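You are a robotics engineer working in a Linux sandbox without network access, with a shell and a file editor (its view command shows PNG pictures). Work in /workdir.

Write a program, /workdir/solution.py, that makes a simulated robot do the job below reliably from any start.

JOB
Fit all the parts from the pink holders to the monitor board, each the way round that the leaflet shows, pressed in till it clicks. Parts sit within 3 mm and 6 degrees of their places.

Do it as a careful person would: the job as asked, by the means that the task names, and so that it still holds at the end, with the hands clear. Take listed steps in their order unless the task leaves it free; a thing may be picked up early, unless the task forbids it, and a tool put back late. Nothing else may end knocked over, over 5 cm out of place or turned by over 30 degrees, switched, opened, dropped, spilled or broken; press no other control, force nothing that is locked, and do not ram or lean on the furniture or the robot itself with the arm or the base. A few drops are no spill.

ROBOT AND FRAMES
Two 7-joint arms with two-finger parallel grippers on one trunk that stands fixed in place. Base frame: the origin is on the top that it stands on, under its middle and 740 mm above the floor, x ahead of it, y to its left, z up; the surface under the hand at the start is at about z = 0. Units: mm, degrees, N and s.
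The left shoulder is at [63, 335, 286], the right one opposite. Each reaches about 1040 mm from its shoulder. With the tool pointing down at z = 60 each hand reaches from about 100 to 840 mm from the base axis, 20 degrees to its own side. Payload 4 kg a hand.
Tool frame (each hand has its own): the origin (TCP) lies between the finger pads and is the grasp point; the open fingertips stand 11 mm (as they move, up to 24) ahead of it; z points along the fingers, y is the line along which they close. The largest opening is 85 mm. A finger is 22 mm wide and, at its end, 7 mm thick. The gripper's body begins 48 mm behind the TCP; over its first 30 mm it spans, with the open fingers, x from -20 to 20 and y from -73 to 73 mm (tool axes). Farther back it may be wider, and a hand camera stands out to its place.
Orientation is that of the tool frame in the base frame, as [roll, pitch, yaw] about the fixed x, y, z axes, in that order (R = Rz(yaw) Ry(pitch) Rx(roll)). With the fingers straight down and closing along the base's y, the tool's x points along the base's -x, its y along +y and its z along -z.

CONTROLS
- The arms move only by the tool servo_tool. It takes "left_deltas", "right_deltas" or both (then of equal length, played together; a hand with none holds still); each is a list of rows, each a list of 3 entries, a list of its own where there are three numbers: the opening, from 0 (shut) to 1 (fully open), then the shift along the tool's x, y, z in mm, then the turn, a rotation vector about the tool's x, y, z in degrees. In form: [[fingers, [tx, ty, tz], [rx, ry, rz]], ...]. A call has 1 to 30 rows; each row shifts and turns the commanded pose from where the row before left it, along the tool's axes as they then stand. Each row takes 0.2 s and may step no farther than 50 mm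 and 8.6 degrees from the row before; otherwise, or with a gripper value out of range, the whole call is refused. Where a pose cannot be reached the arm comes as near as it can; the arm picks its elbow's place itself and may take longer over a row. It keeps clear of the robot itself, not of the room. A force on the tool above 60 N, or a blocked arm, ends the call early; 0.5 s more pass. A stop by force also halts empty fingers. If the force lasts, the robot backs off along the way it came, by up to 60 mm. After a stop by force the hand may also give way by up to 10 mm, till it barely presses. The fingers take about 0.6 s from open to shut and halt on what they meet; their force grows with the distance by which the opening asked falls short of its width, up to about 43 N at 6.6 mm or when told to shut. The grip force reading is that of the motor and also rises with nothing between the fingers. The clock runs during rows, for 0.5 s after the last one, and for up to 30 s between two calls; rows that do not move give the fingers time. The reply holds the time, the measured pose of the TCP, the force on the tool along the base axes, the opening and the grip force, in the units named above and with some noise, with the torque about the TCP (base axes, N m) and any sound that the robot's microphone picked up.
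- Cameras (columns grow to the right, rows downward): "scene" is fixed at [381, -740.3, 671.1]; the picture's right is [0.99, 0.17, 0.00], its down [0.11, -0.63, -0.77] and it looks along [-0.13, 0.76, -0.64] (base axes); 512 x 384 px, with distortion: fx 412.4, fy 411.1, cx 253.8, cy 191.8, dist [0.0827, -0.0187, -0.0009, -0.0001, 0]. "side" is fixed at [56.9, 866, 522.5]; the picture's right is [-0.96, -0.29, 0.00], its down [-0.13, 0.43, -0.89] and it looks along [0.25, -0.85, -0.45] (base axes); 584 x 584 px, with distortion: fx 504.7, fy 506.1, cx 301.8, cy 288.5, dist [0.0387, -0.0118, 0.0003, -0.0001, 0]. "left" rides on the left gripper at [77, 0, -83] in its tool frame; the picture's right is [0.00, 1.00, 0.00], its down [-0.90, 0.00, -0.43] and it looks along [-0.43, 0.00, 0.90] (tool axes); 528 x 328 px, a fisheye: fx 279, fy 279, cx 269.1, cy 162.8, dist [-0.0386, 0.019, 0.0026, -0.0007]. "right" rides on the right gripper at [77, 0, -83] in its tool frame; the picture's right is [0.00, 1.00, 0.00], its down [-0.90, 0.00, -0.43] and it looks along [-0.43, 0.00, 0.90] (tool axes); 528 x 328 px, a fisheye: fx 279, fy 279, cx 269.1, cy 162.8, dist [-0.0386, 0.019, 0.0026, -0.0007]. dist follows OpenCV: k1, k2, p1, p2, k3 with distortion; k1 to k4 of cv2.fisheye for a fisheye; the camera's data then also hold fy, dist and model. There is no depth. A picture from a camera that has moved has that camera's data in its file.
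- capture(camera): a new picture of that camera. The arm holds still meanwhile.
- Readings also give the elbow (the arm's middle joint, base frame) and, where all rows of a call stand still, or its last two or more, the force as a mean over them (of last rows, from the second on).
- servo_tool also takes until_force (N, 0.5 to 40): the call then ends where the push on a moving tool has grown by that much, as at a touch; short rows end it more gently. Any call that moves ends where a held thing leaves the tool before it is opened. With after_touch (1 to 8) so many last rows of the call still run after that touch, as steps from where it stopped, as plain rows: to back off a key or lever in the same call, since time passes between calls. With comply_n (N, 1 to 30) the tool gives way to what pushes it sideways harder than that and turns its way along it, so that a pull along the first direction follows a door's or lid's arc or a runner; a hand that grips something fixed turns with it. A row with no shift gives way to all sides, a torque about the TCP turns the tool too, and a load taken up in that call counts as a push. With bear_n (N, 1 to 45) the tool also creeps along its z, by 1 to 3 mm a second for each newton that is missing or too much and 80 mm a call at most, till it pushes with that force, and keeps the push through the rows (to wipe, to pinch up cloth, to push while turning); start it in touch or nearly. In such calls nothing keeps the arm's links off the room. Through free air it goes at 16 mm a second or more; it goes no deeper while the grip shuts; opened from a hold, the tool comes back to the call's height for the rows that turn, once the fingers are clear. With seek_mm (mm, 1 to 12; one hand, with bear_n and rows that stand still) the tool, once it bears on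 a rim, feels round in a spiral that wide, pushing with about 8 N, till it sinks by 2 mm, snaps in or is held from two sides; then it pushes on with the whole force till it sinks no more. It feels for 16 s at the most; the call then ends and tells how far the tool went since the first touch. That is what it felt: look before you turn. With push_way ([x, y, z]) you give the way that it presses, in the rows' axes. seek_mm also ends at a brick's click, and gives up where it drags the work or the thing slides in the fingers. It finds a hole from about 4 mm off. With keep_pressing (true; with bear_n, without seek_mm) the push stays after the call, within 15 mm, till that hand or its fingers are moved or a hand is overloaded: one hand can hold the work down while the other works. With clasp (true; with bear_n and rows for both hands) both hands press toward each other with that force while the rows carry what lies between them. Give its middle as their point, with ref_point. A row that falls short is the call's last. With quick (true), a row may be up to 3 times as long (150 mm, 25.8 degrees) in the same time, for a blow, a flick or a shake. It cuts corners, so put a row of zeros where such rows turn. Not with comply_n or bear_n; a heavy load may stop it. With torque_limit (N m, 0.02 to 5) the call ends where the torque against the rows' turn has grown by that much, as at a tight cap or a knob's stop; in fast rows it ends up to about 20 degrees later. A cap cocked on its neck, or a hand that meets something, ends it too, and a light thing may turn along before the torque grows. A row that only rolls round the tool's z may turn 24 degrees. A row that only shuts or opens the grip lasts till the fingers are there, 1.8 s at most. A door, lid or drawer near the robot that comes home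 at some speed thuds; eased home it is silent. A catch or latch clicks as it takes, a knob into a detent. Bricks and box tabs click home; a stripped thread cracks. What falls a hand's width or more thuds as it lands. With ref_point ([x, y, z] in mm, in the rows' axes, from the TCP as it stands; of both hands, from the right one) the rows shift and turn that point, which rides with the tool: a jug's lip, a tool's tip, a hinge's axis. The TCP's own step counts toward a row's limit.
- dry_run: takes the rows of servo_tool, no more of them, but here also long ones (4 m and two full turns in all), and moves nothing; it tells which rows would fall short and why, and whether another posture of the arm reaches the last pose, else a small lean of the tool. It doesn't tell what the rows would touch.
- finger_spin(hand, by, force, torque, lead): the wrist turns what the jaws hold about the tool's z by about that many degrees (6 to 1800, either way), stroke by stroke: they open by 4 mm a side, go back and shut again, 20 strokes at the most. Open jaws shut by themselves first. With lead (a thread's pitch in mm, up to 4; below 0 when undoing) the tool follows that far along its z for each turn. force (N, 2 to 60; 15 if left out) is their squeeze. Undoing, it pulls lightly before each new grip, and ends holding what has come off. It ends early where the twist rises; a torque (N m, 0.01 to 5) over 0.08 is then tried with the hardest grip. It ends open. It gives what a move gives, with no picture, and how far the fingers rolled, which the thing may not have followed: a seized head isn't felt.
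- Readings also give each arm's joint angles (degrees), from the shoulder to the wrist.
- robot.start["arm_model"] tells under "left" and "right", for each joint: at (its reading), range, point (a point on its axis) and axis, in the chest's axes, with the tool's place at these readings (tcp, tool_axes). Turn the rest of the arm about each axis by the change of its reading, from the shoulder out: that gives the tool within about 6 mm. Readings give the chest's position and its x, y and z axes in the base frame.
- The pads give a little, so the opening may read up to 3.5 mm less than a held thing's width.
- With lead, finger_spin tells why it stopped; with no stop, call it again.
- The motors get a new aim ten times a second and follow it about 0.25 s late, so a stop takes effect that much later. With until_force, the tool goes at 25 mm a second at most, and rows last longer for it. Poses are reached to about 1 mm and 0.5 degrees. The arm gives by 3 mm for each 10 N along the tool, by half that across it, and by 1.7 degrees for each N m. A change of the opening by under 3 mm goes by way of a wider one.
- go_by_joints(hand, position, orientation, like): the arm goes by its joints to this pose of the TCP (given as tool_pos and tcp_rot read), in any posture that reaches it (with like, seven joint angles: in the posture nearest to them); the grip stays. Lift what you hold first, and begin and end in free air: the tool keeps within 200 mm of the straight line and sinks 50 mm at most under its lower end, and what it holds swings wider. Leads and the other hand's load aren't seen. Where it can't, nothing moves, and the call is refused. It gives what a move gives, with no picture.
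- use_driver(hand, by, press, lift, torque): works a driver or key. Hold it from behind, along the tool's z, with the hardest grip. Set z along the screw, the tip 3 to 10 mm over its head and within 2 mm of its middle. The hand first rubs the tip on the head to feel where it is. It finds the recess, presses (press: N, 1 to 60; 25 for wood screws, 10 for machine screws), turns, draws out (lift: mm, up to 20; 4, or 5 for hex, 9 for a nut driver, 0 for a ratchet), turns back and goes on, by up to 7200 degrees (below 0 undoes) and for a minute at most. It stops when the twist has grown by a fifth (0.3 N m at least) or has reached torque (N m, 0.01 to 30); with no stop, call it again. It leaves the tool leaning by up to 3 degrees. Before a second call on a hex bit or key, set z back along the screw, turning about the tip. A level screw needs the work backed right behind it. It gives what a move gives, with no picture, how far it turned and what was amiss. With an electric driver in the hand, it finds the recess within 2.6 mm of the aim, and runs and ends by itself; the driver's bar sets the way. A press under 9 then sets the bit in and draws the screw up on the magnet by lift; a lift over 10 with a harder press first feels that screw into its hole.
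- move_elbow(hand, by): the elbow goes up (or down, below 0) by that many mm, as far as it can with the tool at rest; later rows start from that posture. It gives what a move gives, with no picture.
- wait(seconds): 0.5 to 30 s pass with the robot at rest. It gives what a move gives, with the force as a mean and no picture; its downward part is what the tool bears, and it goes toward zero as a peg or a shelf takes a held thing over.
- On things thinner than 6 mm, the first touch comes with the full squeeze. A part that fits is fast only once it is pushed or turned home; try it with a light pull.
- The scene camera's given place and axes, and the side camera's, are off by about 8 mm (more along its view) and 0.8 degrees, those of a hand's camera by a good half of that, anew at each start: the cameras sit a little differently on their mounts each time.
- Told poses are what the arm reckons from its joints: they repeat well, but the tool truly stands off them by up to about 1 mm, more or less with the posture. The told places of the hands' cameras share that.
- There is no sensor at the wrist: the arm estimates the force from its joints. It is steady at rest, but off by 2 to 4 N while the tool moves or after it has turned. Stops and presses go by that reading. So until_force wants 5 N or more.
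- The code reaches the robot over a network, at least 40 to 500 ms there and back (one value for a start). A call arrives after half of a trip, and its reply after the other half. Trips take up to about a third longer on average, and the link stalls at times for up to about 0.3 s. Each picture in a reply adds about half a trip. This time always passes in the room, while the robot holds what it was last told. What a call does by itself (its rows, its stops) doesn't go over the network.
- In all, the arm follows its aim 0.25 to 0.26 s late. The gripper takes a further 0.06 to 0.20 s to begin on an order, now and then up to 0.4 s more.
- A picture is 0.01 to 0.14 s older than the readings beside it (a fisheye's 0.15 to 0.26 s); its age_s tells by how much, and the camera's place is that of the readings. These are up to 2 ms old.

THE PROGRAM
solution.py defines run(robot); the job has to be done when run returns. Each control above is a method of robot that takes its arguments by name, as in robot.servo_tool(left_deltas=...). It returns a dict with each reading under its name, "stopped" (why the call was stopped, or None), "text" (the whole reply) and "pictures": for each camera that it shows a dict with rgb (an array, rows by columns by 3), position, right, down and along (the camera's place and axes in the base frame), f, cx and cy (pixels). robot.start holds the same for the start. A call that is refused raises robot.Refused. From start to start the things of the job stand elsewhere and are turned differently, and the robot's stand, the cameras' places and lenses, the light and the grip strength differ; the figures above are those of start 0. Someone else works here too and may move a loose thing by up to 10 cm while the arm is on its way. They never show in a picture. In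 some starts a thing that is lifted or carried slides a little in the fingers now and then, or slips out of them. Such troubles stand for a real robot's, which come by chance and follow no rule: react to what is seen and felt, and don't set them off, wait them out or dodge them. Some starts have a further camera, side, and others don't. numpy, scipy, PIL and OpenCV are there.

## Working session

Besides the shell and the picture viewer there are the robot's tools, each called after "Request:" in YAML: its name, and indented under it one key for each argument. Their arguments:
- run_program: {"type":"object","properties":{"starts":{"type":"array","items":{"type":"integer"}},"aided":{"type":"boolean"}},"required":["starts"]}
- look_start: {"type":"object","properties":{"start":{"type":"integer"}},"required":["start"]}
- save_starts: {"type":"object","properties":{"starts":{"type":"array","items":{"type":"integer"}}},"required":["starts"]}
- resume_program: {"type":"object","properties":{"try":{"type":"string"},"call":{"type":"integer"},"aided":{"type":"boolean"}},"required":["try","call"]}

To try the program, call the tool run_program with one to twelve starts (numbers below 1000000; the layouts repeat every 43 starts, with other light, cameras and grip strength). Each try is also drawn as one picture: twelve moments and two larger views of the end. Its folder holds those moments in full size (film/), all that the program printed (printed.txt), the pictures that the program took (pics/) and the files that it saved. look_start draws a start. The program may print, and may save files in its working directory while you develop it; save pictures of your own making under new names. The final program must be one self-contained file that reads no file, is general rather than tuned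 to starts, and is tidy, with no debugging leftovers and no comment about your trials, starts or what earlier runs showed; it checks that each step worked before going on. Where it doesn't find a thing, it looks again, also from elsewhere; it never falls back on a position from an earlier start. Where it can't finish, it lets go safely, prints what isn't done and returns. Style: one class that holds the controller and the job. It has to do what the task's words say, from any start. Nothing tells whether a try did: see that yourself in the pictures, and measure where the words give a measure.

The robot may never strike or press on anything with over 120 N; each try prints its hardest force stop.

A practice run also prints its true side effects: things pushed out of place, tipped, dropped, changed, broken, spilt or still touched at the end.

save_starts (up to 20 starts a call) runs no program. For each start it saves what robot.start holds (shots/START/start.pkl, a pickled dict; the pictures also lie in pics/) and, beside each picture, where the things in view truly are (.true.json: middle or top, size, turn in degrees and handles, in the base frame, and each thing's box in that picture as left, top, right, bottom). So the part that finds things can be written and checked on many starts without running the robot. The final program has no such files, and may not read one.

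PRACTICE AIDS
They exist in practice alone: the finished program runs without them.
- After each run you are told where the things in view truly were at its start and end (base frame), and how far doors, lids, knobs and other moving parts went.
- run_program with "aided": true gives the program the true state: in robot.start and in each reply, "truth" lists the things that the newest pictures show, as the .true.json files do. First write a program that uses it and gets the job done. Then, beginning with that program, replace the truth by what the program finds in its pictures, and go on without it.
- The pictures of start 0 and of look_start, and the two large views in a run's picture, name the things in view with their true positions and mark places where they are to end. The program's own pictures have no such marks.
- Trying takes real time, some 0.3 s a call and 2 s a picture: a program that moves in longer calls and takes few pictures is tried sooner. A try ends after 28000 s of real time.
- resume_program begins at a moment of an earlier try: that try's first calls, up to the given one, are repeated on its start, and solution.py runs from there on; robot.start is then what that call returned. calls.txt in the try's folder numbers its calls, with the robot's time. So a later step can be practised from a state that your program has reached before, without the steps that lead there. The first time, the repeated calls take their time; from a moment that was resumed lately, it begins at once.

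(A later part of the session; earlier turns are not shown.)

Request:
run_program:
  starts: [111,112,113,114,115,116,117,118,119,120,121,122]
  aided: true

```text
start 111: the program ran to its end; ended at 1584 s after 782 calls; force stops 0; side effects: none; picture: runs/033_start111/film.png
truly, at the start (base frame, mm): cell sensing card middle [275.0, 277.0, 26.0], turned -90.0 degrees; cell sensing card middle [396.0, -322.0, 26.0], turned 81.0 degrees; cell sensing card middle [335.0, -312.0, 26.0], turned -99.0 degrees; purple controller module middle [34.0, 226.0, 9.0], turned -34.0 degrees; display module middle [392.0, 336.0, 12.0], turned 118.0 degrees; red clock module middle [73.0, -224.0, 8.0], turned 53.0 degrees; round black buzzer middle [99.0, -37.0, 11.0], turned -46.0 degrees; silver knob middle [149.0, -41.0, 9.0], turned 5.0 degrees; blue relay middle [150.0, 284.0, 8.0], turned 89.0 degrees; blue relay middle [134.0, 72.0, 17.0], turned 157.0 degrees; red blade fuse middle [249.0, 336.0, 2.0], turned -58.0 degrees; yellow blade fuse middle [291.0, -172.0, 2.0], turned -14.0 degrees; green terminal plug middle [346.0, -211.0, 17.0], turned 75.0 degrees; orange terminal plug middle [148.0, 20.0, 12.0], turned -71.0 degrees; monitor board leaflet middle [567.0, 5.0, 133.0], turned -90.0 degrees; monitor main board middle [305.0, 5.0, 19.0], turned -90.0 degrees
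truly, at the end (base frame, mm): cell sensing card middle [256.0, 1.0, 36.0], turned -90.0 degrees; cell sensing card middle [312.0, 0.0, 36.0], turned -90.0 degrees; cell sensing card middle [284.0, 1.0, 36.0], turned -90.0 degrees; purple controller module middle [302.0, 77.0, 27.0], turned -90.0 degrees; display module middle [350.0, 65.0, 28.0], turned -90.0 degrees; red clock module middle [349.0, -85.0, 26.0], turned -90.0 degrees; round black buzzer middle [350.0, -41.0, 29.0], turned -90.0 degrees; silver knob middle [350.0, -1.0, 34.0], turned 115.0 degrees; blue relay middle [306.0, -49.0, 34.0], turned -89.0 degrees; blue relay middle [264.0, -49.0, 34.0], turned -89.0 degrees; red blade fuse middle [307.0, -88.0, 28.0], turned -90.0 degrees; yellow blade fuse middle [265.0, -89.0, 28.0], turned -90.0 degrees; green terminal plug middle [256.0, 93.0, 28.0], turned -89.0 degrees; orange terminal plug middle [256.0, 53.0, 28.0], turned 90.0 degrees; yellow banana plug middle [165.0, -516.0, 7.0], turned -90.0 degrees; blue banana plug middle [245.0, -509.0, 7.0], turned -90.0 degrees
[525] red fuse: the fingers missed it
[536] red fuse: it is not where it was
[782] All parts are fitted.

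start 112: the program ran to its end; ended at 1847 s after 841 calls; force stops 0; side effects: none; picture: runs/033_start112/film.png
truly, at the start (base frame, mm): cell sensing card middle [268.0, 266.0, 26.0], turned -90.0 degrees; cell sensing card middle [395.0, -267.0, 26.0], turned 90.0 degrees; cell sensing card middle [333.0, -267.0, 26.0], turned -90.0 degrees; purple controller module middle [217.0, 368.0, 9.0], turned -145.0 degrees; display module middle [145.0, 56.0, 10.0], turned -22.0 degrees; red clock module middle [132.0, -156.0, 8.0], turned -160.0 degrees; round black buzzer middle [369.0, 139.0, 13.0], turned -166.0 degrees; silver knob middle [251.0, -180.0, 14.0], turned 11.0 degrees; blue relay middle [323.0, 367.0, 17.0], turned -15.0 degrees; blue relay middle [322.0, -375.0, 17.0], turned -6.0 degrees; red blade fuse middle [579.0, 217.0, 2.0], turned 82.0 degrees; yellow blade fuse middle [78.0, -229.0, 2.0], turned -24.0 degrees; green terminal plug middle [130.0, -22.0, 12.0], turned 7.0 degrees; orange terminal plug middle [426.0, 4.0, 12.0], turned -31.0 degrees; monitor board leaflet middle [555.0, -79.0, 133.0], turned -90.0 degrees; monitor main board middle [305.0, 5.0, 19.0], turned -90.0 degrees
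truly, at the end (base frame, mm): cell sensing card middle [254.0, 0.0, 36.0], turned -89.0 degrees; cell sensing card middle [310.0, 1.0, 36.0], turned -89.0 degrees; cell sensing card middle [282.0, 0.0, 36.0], turned -89.0 degrees; purple controller module middle [300.0, 76.0, 27.0], turned -89.0 degrees; display module middle [348.0, 65.0, 28.0], turned -89.0 degrees; red clock module middle [347.0, -86.0, 26.0], turned -89.0 degrees; round black buzzer middle [349.0, -41.0, 29.0], turned -89.0 degrees; silver knob middle [348.0, -1.0, 34.0], turned 83.0 degrees; blue relay middle [305.0, -50.0, 34.0], turned -90.0 degrees; blue relay middle [263.0, -50.0, 34.0], turned -89.0 degrees; red blade fuse middle [305.0, -89.0, 28.0], turned -89.0 degrees; yellow blade fuse middle [263.0, -90.0, 28.0], turned -89.0 degrees; green terminal plug middle [254.0, 92.0, 28.0], turned -90.0 degrees; orange terminal plug middle [254.0, 52.0, 28.0], turned -89.0 degrees; yellow banana plug middle [165.0, -517.0, 7.0], turned -90.0 degrees; blue banana plug middle [245.0, -510.0, 7.0], turned -90.0 degrees
truly, parts that move: door lever turns from 0 (shut) to 40 (open) degrees: -0 at the start, -0 to -0 on the way, -0 at the end
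[185] display: it has moved
[841] All parts are fitted.

start 113: the program ran to its end; ended at 1775 s after 776 calls; force stops 0; side effects: none; picture: runs/033_start113/film.png
truly, at the start (base frame, mm): cell sensing card middle [325.0, 327.0, 26.0], turned -90.0 degrees; cell sensing card middle [452.0, -224.0, 26.0], turned 89.0 degrees; cell sensing card middle [390.0, -223.0, 26.0], turned -91.0 degrees; purple controller module middle [144.0, 2.0, 9.0], turned 175.0 degrees; display module middle [158.0, 238.0, 10.0], turned 167.0 degrees; red clock module middle [267.0, -102.0, 12.0], turned 88.0 degrees; round black buzzer middle [207.0, 59.0, 11.0], turned -94.0 degrees; silver knob middle [273.0, -263.0, 12.0], turned 44.0 degrees; blue relay middle [222.0, 409.0, 17.0], turned -59.0 degrees; blue relay middle [151.0, -158.0, 17.0], turned -168.0 degrees; red blade fuse middle [485.0, 175.0, 2.0], turned -18.0 degrees; yellow blade fuse middle [478.0, -11.0, 2.0], turned 21.0 degrees; green terminal plug middle [230.0, 153.0, 12.0], turned 140.0 degrees; orange terminal plug middle [270.0, 227.0, 17.0], turned 47.0 degrees; monitor main board middle [355.0, 55.0, 19.0], turned -90.0 degrees; monitor board leaflet middle [617.0, 55.0, 133.0], turned -90.0 degrees
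truly, at the end (base frame, mm): cell sensing card middle [306.0, 48.0, 36.0], turned -89.0 degrees; cell sensing card middle [362.0, 50.0, 36.0], turned -89.0 degrees; cell sensing card middle [334.0, 49.0, 36.0], turned -89.0 degrees; purple controller module middle [351.0, 125.0, 27.0], turned -89.0 degrees; display module middle [400.0, 114.0, 28.0], turned -89.0 degrees; red clock module middle [400.0, -36.0, 26.0], turned -89.0 degrees; round black buzzer middle [401.0, 8.0, 29.0], turned 91.0 degrees; silver knob middle [400.0, 48.0, 34.0], turned 14.0 degrees; blue relay middle [315.0, -1.0, 34.0], turned -90.0 degrees; blue relay middle [357.0, -1.0, 34.0], turned -89.0 degrees; red blade fuse middle [358.0, -40.0, 28.0], turned -89.0 degrees; yellow blade fuse middle [316.0, -41.0, 29.0], turned -89.0 degrees; green terminal plug middle [305.0, 141.0, 29.0], turned -89.0 degrees; orange terminal plug middle [306.0, 101.0, 28.0], turned 91.0 degrees; yellow banana plug middle [215.0, -466.0, 7.0], turned -90.0 degrees; red banana plug middle [255.0, -436.0, 7.0], turned -90.0 degrees
[117] card: it is in its socket but has not clicked
[776] All parts are fitted.

start 114: the program ran to its end; ended at 1599 s after 704 calls; force stops 0; side effects: none; picture: runs/033_start114/film.png
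truly, at the start (base frame, mm): cell sensing card middle [275.0, 277.0, 26.0], turned -90.0 degrees; cell sensing card middle [377.0, -254.0, 26.0], turned 91.0 degrees; cell sensing card middle [315.0, -255.0, 26.0], turned -89.0 degrees; purple controller module middle [231.0, 354.0, 9.0], turned 2.0 degrees; display module middle [108.0, 118.0, 10.0], turned -56.0 degrees; red clock module middle [467.0, -299.0, 8.0], turned -61.0 degrees; round black buzzer middle [516.0, 264.0, 11.0], turned 43.0 degrees; silver knob middle [307.0, -317.0, 9.0], turned -1.0 degrees; blue relay middle [362.0, 249.0, 13.0], turned 9.0 degrees; blue relay middle [149.0, 35.0, 17.0], turned -149.0 degrees; red blade fuse middle [158.0, 295.0, 2.0], turned 44.0 degrees; yellow blade fuse middle [112.0, -9.0, 2.0], turned -67.0 degrees; green terminal plug middle [429.0, -9.0, 12.0], turned 42.0 degrees; orange terminal plug middle [331.0, 344.0, 12.0], turned 1.0 degrees; monitor board leaflet middle [567.0, 5.0, 133.0], turned -90.0 degrees; monitor main board middle [305.0, 5.0, 19.0], turned -90.0 degrees
truly, at the end (base frame, mm): cell sensing card middle [284.0, 1.0, 36.0], turned -90.0 degrees; cell sensing card middle [312.0, 1.0, 36.0], turned -90.0 degrees; cell sensing card middle [256.0, 1.0, 36.0], turned -90.0 degrees; purple controller module middle [302.0, 77.0, 27.0], turned -90.0 degrees; display module middle [350.0, 65.0, 28.0], turned -90.0 degrees; red clock module middle [348.0, -85.0, 26.0], turned -90.0 degrees; round black buzzer middle [350.0, -41.0, 29.0], turned -90.0 degrees; silver knob middle [350.0, -1.0, 34.0], turned -37.0 degrees; blue relay middle [306.0, -49.0, 34.0], turned -90.0 degrees; blue relay middle [264.0, -49.0, 34.0], turned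 -90.0 degrees; red blade fuse middle [306.0, -88.0, 28.0], turned -90.0 degrees; yellow blade fuse middle [264.0, -89.0, 28.0], turned 90.0 degrees; green terminal plug middle [256.0, 93.0, 28.0], turned -90.0 degrees; orange terminal plug middle [256.0, 53.0, 28.0], turned -90.0 degrees; yellow banana plug middle [165.0, -517.0, 7.0], turned -90.0 degrees; blue banana plug middle [245.0, -510.0, 7.0], turned -90.0 degrees
[704] All parts are fitted.

start 115: the program ran to its end; ended at 1795 s after 854 calls; force stops 0; side effects: none; picture: runs/033_start115/film.png
truly, at the start (base frame, mm): cell sensing card middle [340.0, 267.0, 26.0], turned -89.0 degrees; cell sensing card middle [439.0, -264.0, 26.0], turned 94.0 degrees; cell sensing card middle [377.0, -268.0, 26.0], turned -86.0 degrees; purple controller module middle [169.0, 242.0, 9.0], turned -152.0 degrees; display module middle [369.0, 364.0, 10.0], turned -19.0 degrees; red clock module middle [310.0, -385.0, 8.0], turned 91.0 degrees; round black buzzer middle [313.0, 219.0, 16.0], turned -172.0 degrees; silver knob middle [199.0, -65.0, 9.0], turned -126.0 degrees; blue relay middle [480.0, 327.0, 8.0], turned 27.0 degrees; blue relay middle [254.0, -177.0, 22.0], turned -112.0 degrees; red blade fuse middle [92.0, 221.0, 2.0], turned 103.0 degrees; yellow blade fuse middle [408.0, -203.0, 7.0], turned 11.0 degrees; green terminal plug middle [403.0, -155.0, 11.0], turned -132.0 degrees; orange terminal plug middle [481.0, 56.0, 12.0], turned -22.0 degrees; pink parts holder middle [370.0, 227.0, 8.0], turned -89.0 degrees; monitor board leaflet middle [617.0, 5.0, 133.0], turned -90.0 degrees
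truly, at the end (base frame, mm): cell sensing card middle [305.0, 1.0, 36.0], turned -90.0 degrees; cell sensing card middle [361.0, 2.0, 36.0], turned -90.0 degrees; cell sensing card middle [333.0, 1.0, 36.0], turned -90.0 degrees; purple controller module middle [351.0, 77.0, 27.0], turned -90.0 degrees; display module middle [399.0, 65.0, 28.0], turned -90.0 degrees; red clock module middle [397.0, -85.0, 26.0], turned -90.0 degrees; round black buzzer middle [399.0, -41.0, 29.0], turned 90.0 degrees; silver knob middle [399.0, -1.0, 34.0], turned 148.0 degrees; blue relay middle [355.0, -49.0, 34.0], turned -89.0 degrees; blue relay middle [313.0, -49.0, 34.0], turned -90.0 degrees; red blade fuse middle [355.0, -88.0, 28.0], turned -90.0 degrees; yellow blade fuse middle [313.0, -88.0, 28.0], turned -90.0 degrees; green terminal plug middle [305.0, 93.0, 28.0], turned 91.0 degrees; orange terminal plug middle [305.0, 53.0, 28.0], turned -90.0 degrees; yellow banana plug middle [215.0, -516.0, 7.0], turned -90.0 degrees; red banana plug middle [255.0, -486.0, 7.0], turned -90.0 degrees
[97] card: it does not show clearly between the fingers
[137] card: it is in its socket but has not clicked
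[197] card: it is in its socket but has not clicked
[371] clock: the arm finds no way
[380] clock: the arm finds no way
[389] clock: the arm finds no way
[398] clock: the arm finds no way
[796] green plug: it is in its socket but has not clicked
[854] All parts are fitted.

start 116: the program ran to its end; ended at 1657 s after 780 calls; force stops 0; side effects: none; picture: runs/033_start116/film.png
truly, at the start (base frame, mm): cell sensing card middle [332.0, 314.0, 26.0], turned -88.0 degrees; cell sensing card middle [433.0, -218.0, 26.0], turned 86.0 degrees; cell sensing card middle [371.0, -214.0, 26.0], turned -94.0 degrees; purple controller module middle [465.0, 409.0, 9.0], turned -102.0 degrees; display module middle [286.0, 397.0, 10.0], turned -179.0 degrees; red clock module middle [269.0, -327.0, 8.0], turned 170.0 degrees; round black buzzer middle [181.0, 138.0, 11.0], turned -76.0 degrees; silver knob middle [172.0, -40.0, 9.0], turned -91.0 degrees; blue relay middle [470.0, 36.0, 17.0], turned 131.0 degrees; blue relay middle [196.0, 90.0, 17.0], turned 139.0 degrees; red blade fuse middle [174.0, 323.0, 2.0], turned 99.0 degrees; yellow blade fuse middle [291.0, -236.0, 7.0], turned 101.0 degrees; green terminal plug middle [177.0, 8.0, 12.0], turned -110.0 degrees; orange terminal plug middle [468.0, 145.0, 12.0], turned -3.0 degrees; monitor main board middle [355.0, 55.0, 19.0], turned -90.0 degrees; monitor board leaflet middle [613.0, 57.0, 133.0], turned -89.0 degrees
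truly, at the end (base frame, mm): cell sensing card middle [333.0, 51.0, 36.0], turned -90.0 degrees; cell sensing card middle [361.0, 52.0, 36.0], turned -90.0 degrees; cell sensing card middle [305.0, 52.0, 36.0], turned -90.0 degrees; purple controller module middle [351.0, 127.0, 27.0], turned -90.0 degrees; display module middle [399.0, 115.0, 28.0], turned -90.0 degrees; red clock module middle [397.0, -35.0, 26.0], turned -90.0 degrees; round black buzzer middle [399.0, 9.0, 29.0], turned -90.0 degrees; silver knob middle [399.0, 49.0, 34.0], turned 143.0 degrees; blue relay middle [355.0, 1.0, 34.0], turned -90.0 degrees; blue relay middle [313.0, 1.0, 34.0], turned -89.0 degrees; red blade fuse middle [355.0, -38.0, 28.0], turned -90.0 degrees; yellow blade fuse middle [313.0, -37.0, 28.0], turned 90.0 degrees; green terminal plug middle [305.0, 144.0, 28.0], turned -90.0 degrees; orange terminal plug middle [305.0, 103.0, 28.0], turned 90.0 degrees; yellow banana plug middle [215.0, -466.0, 7.0], turned -90.0 degrees; red banana plug middle [255.0, -436.0, 7.0], turned -90.0 degrees
[369] knob: it slipped out of the fingers
[553] red fuse: the board has moved
[780] All parts are fitted.

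start 117: the program ran to its end; ended at 1671 s after 799 calls; force stops 0; side effects: none; picture: runs/033_start117/film.png
truly, at the start (base frame, mm): cell sensing card middle [280.0, 309.0, 26.0], turned -100.0 degrees; cell sensing card middle [395.0, -267.0, 26.0], turned 90.0 degrees; cell sensing card middle [333.0, -267.0, 26.0], turned -90.0 degrees; purple controller module middle [105.0, -59.0, 9.0], turned 82.0 degrees; display module middle [159.0, 106.0, 10.0], turned -119.0 degrees; red clock module middle [250.0, -359.0, 8.0], turned -166.0 degrees; round black buzzer middle [163.0, -71.0, 11.0], turned 169.0 degrees; silver knob middle [199.0, -276.0, 14.0], turned 73.0 degrees; blue relay middle [100.0, 231.0, 17.0], turned -88.0 degrees; blue relay middle [75.0, -154.0, 17.0], turned -154.0 degrees; red blade fuse middle [436.0, 103.0, 2.0], turned -50.0 degrees; yellow blade fuse middle [494.0, -296.0, 2.0], turned -116.0 degrees; green terminal plug middle [335.0, -133.0, 6.0], turned 165.0 degrees; orange terminal plug middle [363.0, 190.0, 17.0], turned 169.0 degrees; monitor board leaflet middle [564.0, 10.0, 133.0], turned -90.0 degrees; monitor main board middle [305.0, 5.0, 19.0], turned -90.0 degrees
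truly, at the end (base frame, mm): cell sensing card middle [255.0, 1.0, 36.0], turned -90.0 degrees; cell sensing card middle [311.0, 1.0, 36.0], turned -90.0 degrees; cell sensing card middle [283.0, 1.0, 36.0], turned -90.0 degrees; purple controller module middle [301.0, 77.0, 27.0], turned -90.0 degrees; display module middle [349.0, 65.0, 28.0], turned -90.0 degrees; red clock module middle [347.0, -85.0, 26.0], turned -90.0 degrees; round black buzzer middle [349.0, -41.0, 29.0], turned 90.0 degrees; silver knob middle [349.0, -1.0, 34.0], turned 159.0 degrees; blue relay middle [305.0, -49.0, 34.0], turned -90.0 degrees; blue relay middle [263.0, -49.0, 34.0], turned -91.0 degrees; red blade fuse middle [305.0, -88.0, 28.0], turned -90.0 degrees; yellow blade fuse middle [263.0, -88.0, 29.0], turned 90.0 degrees; green terminal plug middle [255.0, 93.0, 28.0], turned -90.0 degrees; orange terminal plug middle [255.0, 53.0, 28.0], turned -90.0 degrees; yellow banana plug middle [165.0, -516.0, 7.0], turned -90.0 degrees; blue banana plug middle [245.0, -509.0, 7.0], turned -90.0 degrees
[280] clock: the fingers missed it
[346] buzzer: the fingers missed it
[357] buzzer: it is not where it was
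[799] All parts are fitted.

start 118: the program ran to its end; ended at 1851 s after 877 calls; force stops 0; side effects: none; picture: runs/033_start118/film.png
truly, at the start (base frame, mm): cell sensing card middle [345.0, 348.0, 26.0], turned -94.0 degrees; cell sensing card middle [429.0, -215.0, 26.0], turned 90.0 degrees; cell sensing card middle [367.0, -215.0, 26.0], turned -90.0 degrees; purple controller module middle [148.0, 131.0, 9.0], turned 131.0 degrees; display module middle [269.0, 403.0, 12.0], turned 120.0 degrees; red clock module middle [122.0, -106.0, 8.0], turned -135.0 degrees; round black buzzer middle [130.0, 193.0, 11.0], turned 11.0 degrees; silver knob middle [222.0, -92.0, 11.0], turned -83.0 degrees; blue relay middle [437.0, 282.0, 22.0], turned -107.0 degrees; blue relay middle [236.0, -218.0, 22.0], turned 94.0 degrees; red blade fuse middle [269.0, 214.0, 2.0], turned 136.0 degrees; yellow blade fuse middle [341.0, -336.0, 2.0], turned -106.0 degrees; green terminal plug middle [398.0, -297.0, 12.0], turned -73.0 degrees; orange terminal plug middle [161.0, 259.0, 12.0], turned 110.0 degrees; pink parts holder middle [339.0, -175.0, 8.0], turned -90.0 degrees; pink parts holder middle [372.0, 306.0, 8.0], turned -94.0 degrees
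truly, at the end (base frame, mm): cell sensing card middle [332.0, 50.0, 36.0], turned -90.0 degrees; cell sensing card middle [360.0, 51.0, 36.0], turned -90.0 degrees; cell sensing card middle [304.0, 51.0, 36.0], turned -90.0 degrees; purple controller module middle [350.0, 127.0, 27.0], turned -90.0 degrees; display module middle [398.0, 115.0, 28.0], turned -90.0 degrees; red clock module middle [396.0, -35.0, 26.0], turned -90.0 degrees; round black buzzer middle [398.0, 9.0, 29.0], turned 90.0 degrees; silver knob middle [398.0, 49.0, 34.0], turned -87.0 degrees; blue relay middle [354.0, 1.0, 34.0], turned -89.0 degrees; blue relay middle [312.0, 1.0, 34.0], turned -91.0 degrees; red blade fuse middle [354.0, -39.0, 28.0], turned 90.0 degrees; yellow blade fuse middle [312.0, -38.0, 28.0], turned -90.0 degrees; green terminal plug middle [305.0, 143.0, 28.0], turned 90.0 degrees; orange terminal plug middle [304.0, 103.0, 28.0], turned 90.0 degrees; yellow banana plug middle [215.0, -466.0, 7.0], turned -90.0 degrees; red banana plug middle [255.0, -436.0, 7.0], turned -90.0 degrees
[190] display: it slipped out of the fingers
[211] display: it has slid too far between the fingers
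[556] red fuse: it is in its socket but has not clicked
[877] All parts are fitted.

start 119: the program ran to its end; ended at 2213 s after 915 calls; force stops 0; side effects: none; picture: runs/033_start119/film.png
truly, at the start (base frame, mm): cell sensing card middle [325.0, 277.0, 26.0], turned -90.0 degrees; cell sensing card middle [445.0, -267.0, 26.0], turned 90.0 degrees; cell sensing card middle [383.0, -267.0, 26.0], turned -90.0 degrees; purple controller module middle [595.0, 292.0, 9.0], turned 154.0 degrees; display module middle [134.0, 193.0, 10.0], turned 113.0 degrees; red clock module middle [412.0, -145.0, 12.0], turned 13.0 degrees; round black buzzer middle [164.0, 28.0, 11.0], turned 75.0 degrees; silver knob middle [148.0, -86.0, 9.0], turned 89.0 degrees; blue relay middle [226.0, -44.0, 17.0], turned -46.0 degrees; blue relay middle [295.0, -144.0, 17.0], turned 167.0 degrees; red blade fuse middle [398.0, 217.0, 7.0], turned -54.0 degrees; yellow blade fuse middle [243.0, 109.0, 2.0], turned -91.0 degrees; green terminal plug middle [198.0, -272.0, 12.0], turned 81.0 degrees; orange terminal plug middle [276.0, 238.0, 17.0], turned -34.0 degrees; pink parts holder middle [355.0, -227.0, 8.0], turned -90.0 degrees; monitor board leaflet middle [608.0, 32.0, 133.0], turned -90.0 degrees
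truly, at the end (base frame, mm): cell sensing card middle [305.0, 1.0, 36.0], turned -90.0 degrees; cell sensing card middle [361.0, 1.0, 36.0], turned -90.0 degrees; cell sensing card middle [333.0, 2.0, 36.0], turned -90.0 degrees; purple controller module middle [351.0, 77.0, 27.0], turned -90.0 degrees; display module middle [399.0, 65.0, 28.0], turned -90.0 degrees; red clock module middle [397.0, -85.0, 26.0], turned -90.0 degrees; round black buzzer middle [399.0, -41.0, 29.0], turned 90.0 degrees; silver knob middle [399.0, -1.0, 34.0], turned -147.0 degrees; blue relay middle [355.0, -49.0, 34.0], turned -90.0 degrees; blue relay middle [313.0, -49.0, 34.0], turned -89.0 degrees; red blade fuse middle [355.0, -88.0, 28.0], turned -90.0 degrees; yellow blade fuse middle [313.0, -89.0, 28.0], turned 90.0 degrees; green terminal plug middle [305.0, 93.0, 28.0], turned 90.0 degrees; orange terminal plug middle [305.0, 53.0, 28.0], turned -90.0 degrees; yellow banana plug middle [215.0, -516.0, 7.0], turned -90.0 degrees; red banana plug middle [255.0, -486.0, 7.0], turned -90.0 degrees
[152] card: it slipped out of the fingers
[282] controller: it slipped out of the fingers
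[513] relay: it slipped out of the fingers
[639] red fuse: it slipped out of the fingers
[734] yellow fuse: the arm finds no way
[749] yellow fuse: the arm finds no way
[915] All parts are fitted.

start 120: the program ran to its end; ended at 2472 s after 982 calls; force stops 0; side effects: none; picture: runs/033_start120/film.png
truly, at the start (base frame, mm): cell sensing card middle [278.0, 368.0, 26.0], turned -87.0 degrees; cell sensing card middle [395.0, -167.0, 26.0], turned 90.0 degrees; cell sensing card middle [333.0, -167.0, 26.0], turned -90.0 degrees; purple controller module middle [182.0, 311.0, 12.0], turned -42.0 degrees; display module middle [486.0, 437.0, 10.0], turned 138.0 degrees; red clock module middle [126.0, -12.0, 8.0], turned 72.0 degrees; round black buzzer middle [424.0, 330.0, 17.0], turned -124.0 degrees; silver knob middle [149.0, 228.0, 9.0], turned 118.0 degrees; blue relay middle [185.0, 141.0, 17.0], turned -147.0 degrees; blue relay middle [148.0, 74.0, 17.0], turned 75.0 degrees; red blade fuse middle [86.0, 203.0, 2.0], turned 77.0 degrees; yellow blade fuse middle [200.0, -44.0, 6.0], turned 114.0 degrees; green terminal plug middle [121.0, -123.0, 12.0], turned 57.0 degrees; orange terminal plug middle [434.0, 261.0, 17.0], turned -151.0 degrees; monitor board leaflet middle [561.0, 91.0, 133.0], turned -90.0 degrees; monitor main board middle [305.0, 105.0, 19.0], turned -90.0 degrees
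truly, at the end (base frame, mm): cell sensing card middle [256.0, 99.0, 36.0], turned -89.0 degrees; cell sensing card middle [312.0, 100.0, 36.0], turned -89.0 degrees; cell sensing card middle [284.0, 100.0, 36.0], turned -89.0 degrees; purple controller module middle [301.0, 176.0, 27.0], turned -89.0 degrees; display module middle [349.0, 164.0, 28.0], turned -89.0 degrees; red clock module middle [350.0, 14.0, 27.0], turned -89.0 degrees; round black buzzer middle [351.0, 58.0, 29.0], turned 91.0 degrees; silver knob middle [350.0, 98.0, 34.0], turned -143.0 degrees; blue relay middle [265.0, 49.0, 34.0], turned -88.0 degrees; blue relay middle [307.0, 50.0, 34.0], turned -89.0 degrees; red blade fuse middle [308.0, 11.0, 28.0], turned -89.0 degrees; yellow blade fuse middle [266.0, 10.0, 28.0], turned 91.0 degrees; green terminal plug middle [255.0, 191.0, 28.0], turned -90.0 degrees; orange terminal plug middle [256.0, 151.0, 28.0], turned 91.0 degrees; yellow banana plug middle [165.0, -416.0, 7.0], turned -90.0 degrees; cell test jig middle [392.0, -625.0, 29.0], turned -90.0 degrees
truly, parts that move: door lever turns from 0 (shut) to 40 (open) degrees: -0 at the start, -0 to -0 on the way, -0 at the end
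[522] relay: it slipped out of the fingers
[654] red fuse: it is in its socket but has not clicked
[744] yellow fuse: the fingers cannot get at it
[789] yellow fuse: the fingers missed it
[802] yellow fuse: it is not where it was
[982] All parts are fitted.

start 121: the program ran to its end; ended at 2051 s after 836 calls; force stops 0; side effects: none; picture: runs/033_start121/film.png
truly, at the start (base frame, mm): cell sensing card middle [275.0, 277.0, 26.0], turned -90.0 degrees; cell sensing card middle [395.0, -267.0, 26.0], turned 90.0 degrees; cell sensing card middle [333.0, -267.0, 26.0], turned -90.0 degrees; purple controller module middle [343.0, 210.0, 14.0], turned -154.0 degrees; display module middle [422.0, 360.0, 10.0], turned 156.0 degrees; red clock module middle [197.0, -223.0, 13.0], turned 169.0 degrees; round black buzzer middle [317.0, 341.0, 11.0], turned -101.0 degrees; silver knob middle [258.0, -366.0, 9.0], turned 160.0 degrees; blue relay middle [132.0, 185.0, 17.0], turned 155.0 degrees; blue relay middle [391.0, -130.0, 12.0], turned 4.0 degrees; red blade fuse middle [180.0, 327.0, 2.0], turned 87.0 degrees; yellow blade fuse middle [426.0, -123.0, 2.0], turned 84.0 degrees; green terminal plug middle [127.0, -51.0, 12.0], turned 94.0 degrees; orange terminal plug middle [40.0, 135.0, 12.0], turned 118.0 degrees; monitor board leaflet middle [552.0, 22.0, 133.0], turned -90.0 degrees; door lever middle [722.0, 662.0, 281.0], turned to -0.0 degrees (shut 0.0, open 40.0)
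truly, at the end (base frame, mm): cell sensing card middle [283.0, -1.0, 36.0], turned -89.0 degrees; cell sensing card middle [311.0, -1.0, 36.0], turned -89.0 degrees; cell sensing card middle [255.0, -2.0, 36.0], turned -89.0 degrees; purple controller module middle [300.0, 75.0, 27.0], turned -89.0 degrees; display module middle [348.0, 64.0, 28.0], turned -89.0 degrees; red clock module middle [348.0, -86.0, 26.0], turned -89.0 degrees; round black buzzer middle [349.0, -42.0, 29.0], turned -89.0 degrees; silver knob middle [349.0, -2.0, 34.0], turned 123.0 degrees; blue relay middle [263.0, -51.0, 34.0], turned -89.0 degrees; blue relay middle [305.0, -51.0, 34.0], turned -89.0 degrees; red blade fuse middle [306.0, -90.0, 28.0], turned -89.0 degrees; yellow blade fuse middle [264.0, -91.0, 28.0], turned 91.0 degrees; green terminal plug middle [253.0, 91.0, 28.0], turned 91.0 degrees; orange terminal plug middle [254.0, 51.0, 29.0], turned 91.0 degrees; yellow banana plug middle [165.0, -516.0, 7.0], turned -90.0 degrees; blue banana plug middle [245.0, -509.0, 7.0], turned -90.0 degrees
truly, parts that move: door lever turns from 0 (shut) to 40 (open) degrees: -0 at the start, -0 to -0 on the way, -0 at the end
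[231] controller: it slipped out of the fingers
[498] relay: it slipped out of the fingers
[621] yellow fuse: the fingers missed it
[633] yellow fuse: it is not where it was
[836] All parts are fitted.

start 122: the program ran to its end; ended at 1586 s after 762 calls; force stops 0; side effects: none; picture: runs/033_start122/film.png
truly, at the start (base frame, mm): cell sensing card middle [325.0, 327.0, 26.0], turned -90.0 degrees; cell sensing card middle [445.0, -215.0, 26.0], turned 85.0 degrees; cell sensing card middle [383.0, -210.0, 26.0], turned -95.0 degrees; purple controller module middle [388.0, 274.0, 16.0], turned -43.0 degrees; display module middle [278.0, 342.0, 13.0], turned 105.0 degrees; red clock module middle [523.0, -270.0, 8.0], turned 123.0 degrees; round black buzzer middle [153.0, 83.0, 11.0], turned 19.0 degrees; silver knob middle [281.0, -131.0, 14.0], turned 71.0 degrees; blue relay middle [205.0, 204.0, 17.0], turned 52.0 degrees; blue relay middle [212.0, 0.0, 17.0], turned -83.0 degrees; red blade fuse middle [170.0, 295.0, 2.0], turned -128.0 degrees; yellow blade fuse middle [149.0, -276.0, 2.0], turned 172.0 degrees; green terminal plug middle [353.0, -242.0, 17.0], turned 91.0 degrees; orange terminal plug middle [368.0, 396.0, 12.0], turned 76.0 degrees; monitor main board middle [355.0, 55.0, 19.0], turned -90.0 degrees; pink parts holder middle [355.0, 287.0, 8.0], turned -90.0 degrees
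truly, at the end (base frame, mm): cell sensing card middle [303.0, 50.0, 36.0], turned -90.0 degrees; cell sensing card middle [359.0, 50.0, 36.0], turned -90.0 degrees; cell sensing card middle [331.0, 51.0, 36.0], turned -90.0 degrees; purple controller module middle [350.0, 126.0, 27.0], turned -90.0 degrees; display module middle [398.0, 114.0, 28.0], turned -90.0 degrees; red clock module middle [395.0, -36.0, 26.0], turned -90.0 degrees; round black buzzer middle [397.0, 8.0, 29.0], turned 90.0 degrees; silver knob middle [397.0, 48.0, 34.0], turned -30.0 degrees; blue relay middle [311.0, 0.0, 34.0], turned -90.0 degrees; blue relay middle [353.0, 0.0, 34.0], turned -90.0 degrees; red blade fuse middle [353.0, -39.0, 28.0], turned -90.0 degrees; yellow blade fuse middle [311.0, -39.0, 28.0], turned -90.0 degrees; green terminal plug middle [304.0, 143.0, 28.0], turned -90.0 degrees; orange terminal plug middle [304.0, 103.0, 28.0], turned 90.0 degrees; yellow banana plug middle [215.0, -466.0, 7.0], turned -90.0 degrees; red banana plug middle [255.0, -436.0, 7.0], turned -90.0 degrees
[311] buzzer: the fingers missed it
[322] buzzer: it is not where it was
[762] All parts are fitted.
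```

```bash
cd /workdir && tools/py tools/fin.py $(cd runs; ls -d 033_*) 2>&1 | tail -60; wc -l src/*.py
```

```text
033_start111 14 | card [1.1, -0.1, 0.0, 3.0, 0.0]
033_start112 14 | 
033_start113 14 | yellow fuse [0.3, 0.4, 1.5, 0.0, 0.0]
033_start114 14 | 
033_start115 14 | 
033_start116 14 | 
033_start117 14 | yellow fuse [-0.0, 0.0, 1.5, 0.0, 0.0]
033_start118 14 | 
033_start119 14 | 
033_start120 14 | 
033_start121 14 | 
033_start122 14 | 
   130 src/a_models.py
   142 src/b_geometry.py
    97 src/c_hand.py
   375 src/d_vision.py
   202 src/e_survey.py
   381 src/f_plan.py
   668 src/g_job.py
  1995 total
```

```bash
cd /workdir && cat tools/build.py && cat tools/fin.py
```

```text
import sys,glob
s=''.join(open(f).read() for f in sorted(glob.glob('/workdir/src/[a-z]_*.py')))
if sys.argv[1]=='dev':
    s+=open('/workdir/tools/tail.py').read()
    o=dict(a.split('=') for a in sys.argv[2:])
    s+=f"RESUME={tuple([o['resume'].split(':')[0],int(o['resume'].split(':')[1])]) if 'resume' in o else None}\nSTOP={o.get('stop')}\nFIRST=[{o.get('first','')}]\n"
    if 'extra' in o: s+=open(o['extra']).read()
open('/workdir/solution.py','w').write(s); compile(s,'s','exec'); print(len(s.splitlines()),'lines')
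"""fin.py RUN...: last true state of every part against its seat (board frame)"""
from runlog import *
ZC={'card':36,'display':27.2,'controller':26.6,'clock':26,'buzzer':28.5,'knob':34,'relay':34,'red fuse':27.5,'yellow fuse':27.5,'orange plug':28.7,'green plug':28.7}
for run in sys.argv[1:]:
    R=load(run); S=SimpleNamespace(**R.E[-1][1]); best={}; B=None
    for c in range(R.off+1,R.off+len(R.L)):
        n,k,r=R.at(c)
        if n!='capture': continue
        for t in r.get('truth') or []:
            if t['name']=='monitor main board': B=yawed(t['yaw'],(*t['centre'][:2],0))
        for t in r.get('truth') or []:
            if t['name'] in KIND and B is not None:
                p=apply(inverse(B),np.array(t['centre'],float))
                for i,(kind,seat) in enumerate(STEPS):
                    if kind==KIND[t['name']] and math.dist(p[:2],seat[:2])<10: best[i]=(p[0]-seat[0],p[1]-seat[1],p[2]-ZC[kind],t['tilt'],0 if kind=='knob' else (t['yaw']-math.degrees(math.atan2(B[1,0],B[0,0]))+90*(2-(kind in EITHER_WAY)))%(180*(2-(kind in EITHER_WAY)))-90*(2-(kind in EITHER_WAY)))
    print(run,len(best),'| '+' | '.join(f"{STEPS[i][0]} {np.round(b,1).tolist()}" for i,b in sorted(best.items()) if max(abs(b[0]),abs(b[1]))>1.7 or abs(b[2])>1.2 or b[3]>2 or abs(b[4])>2.5))
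```

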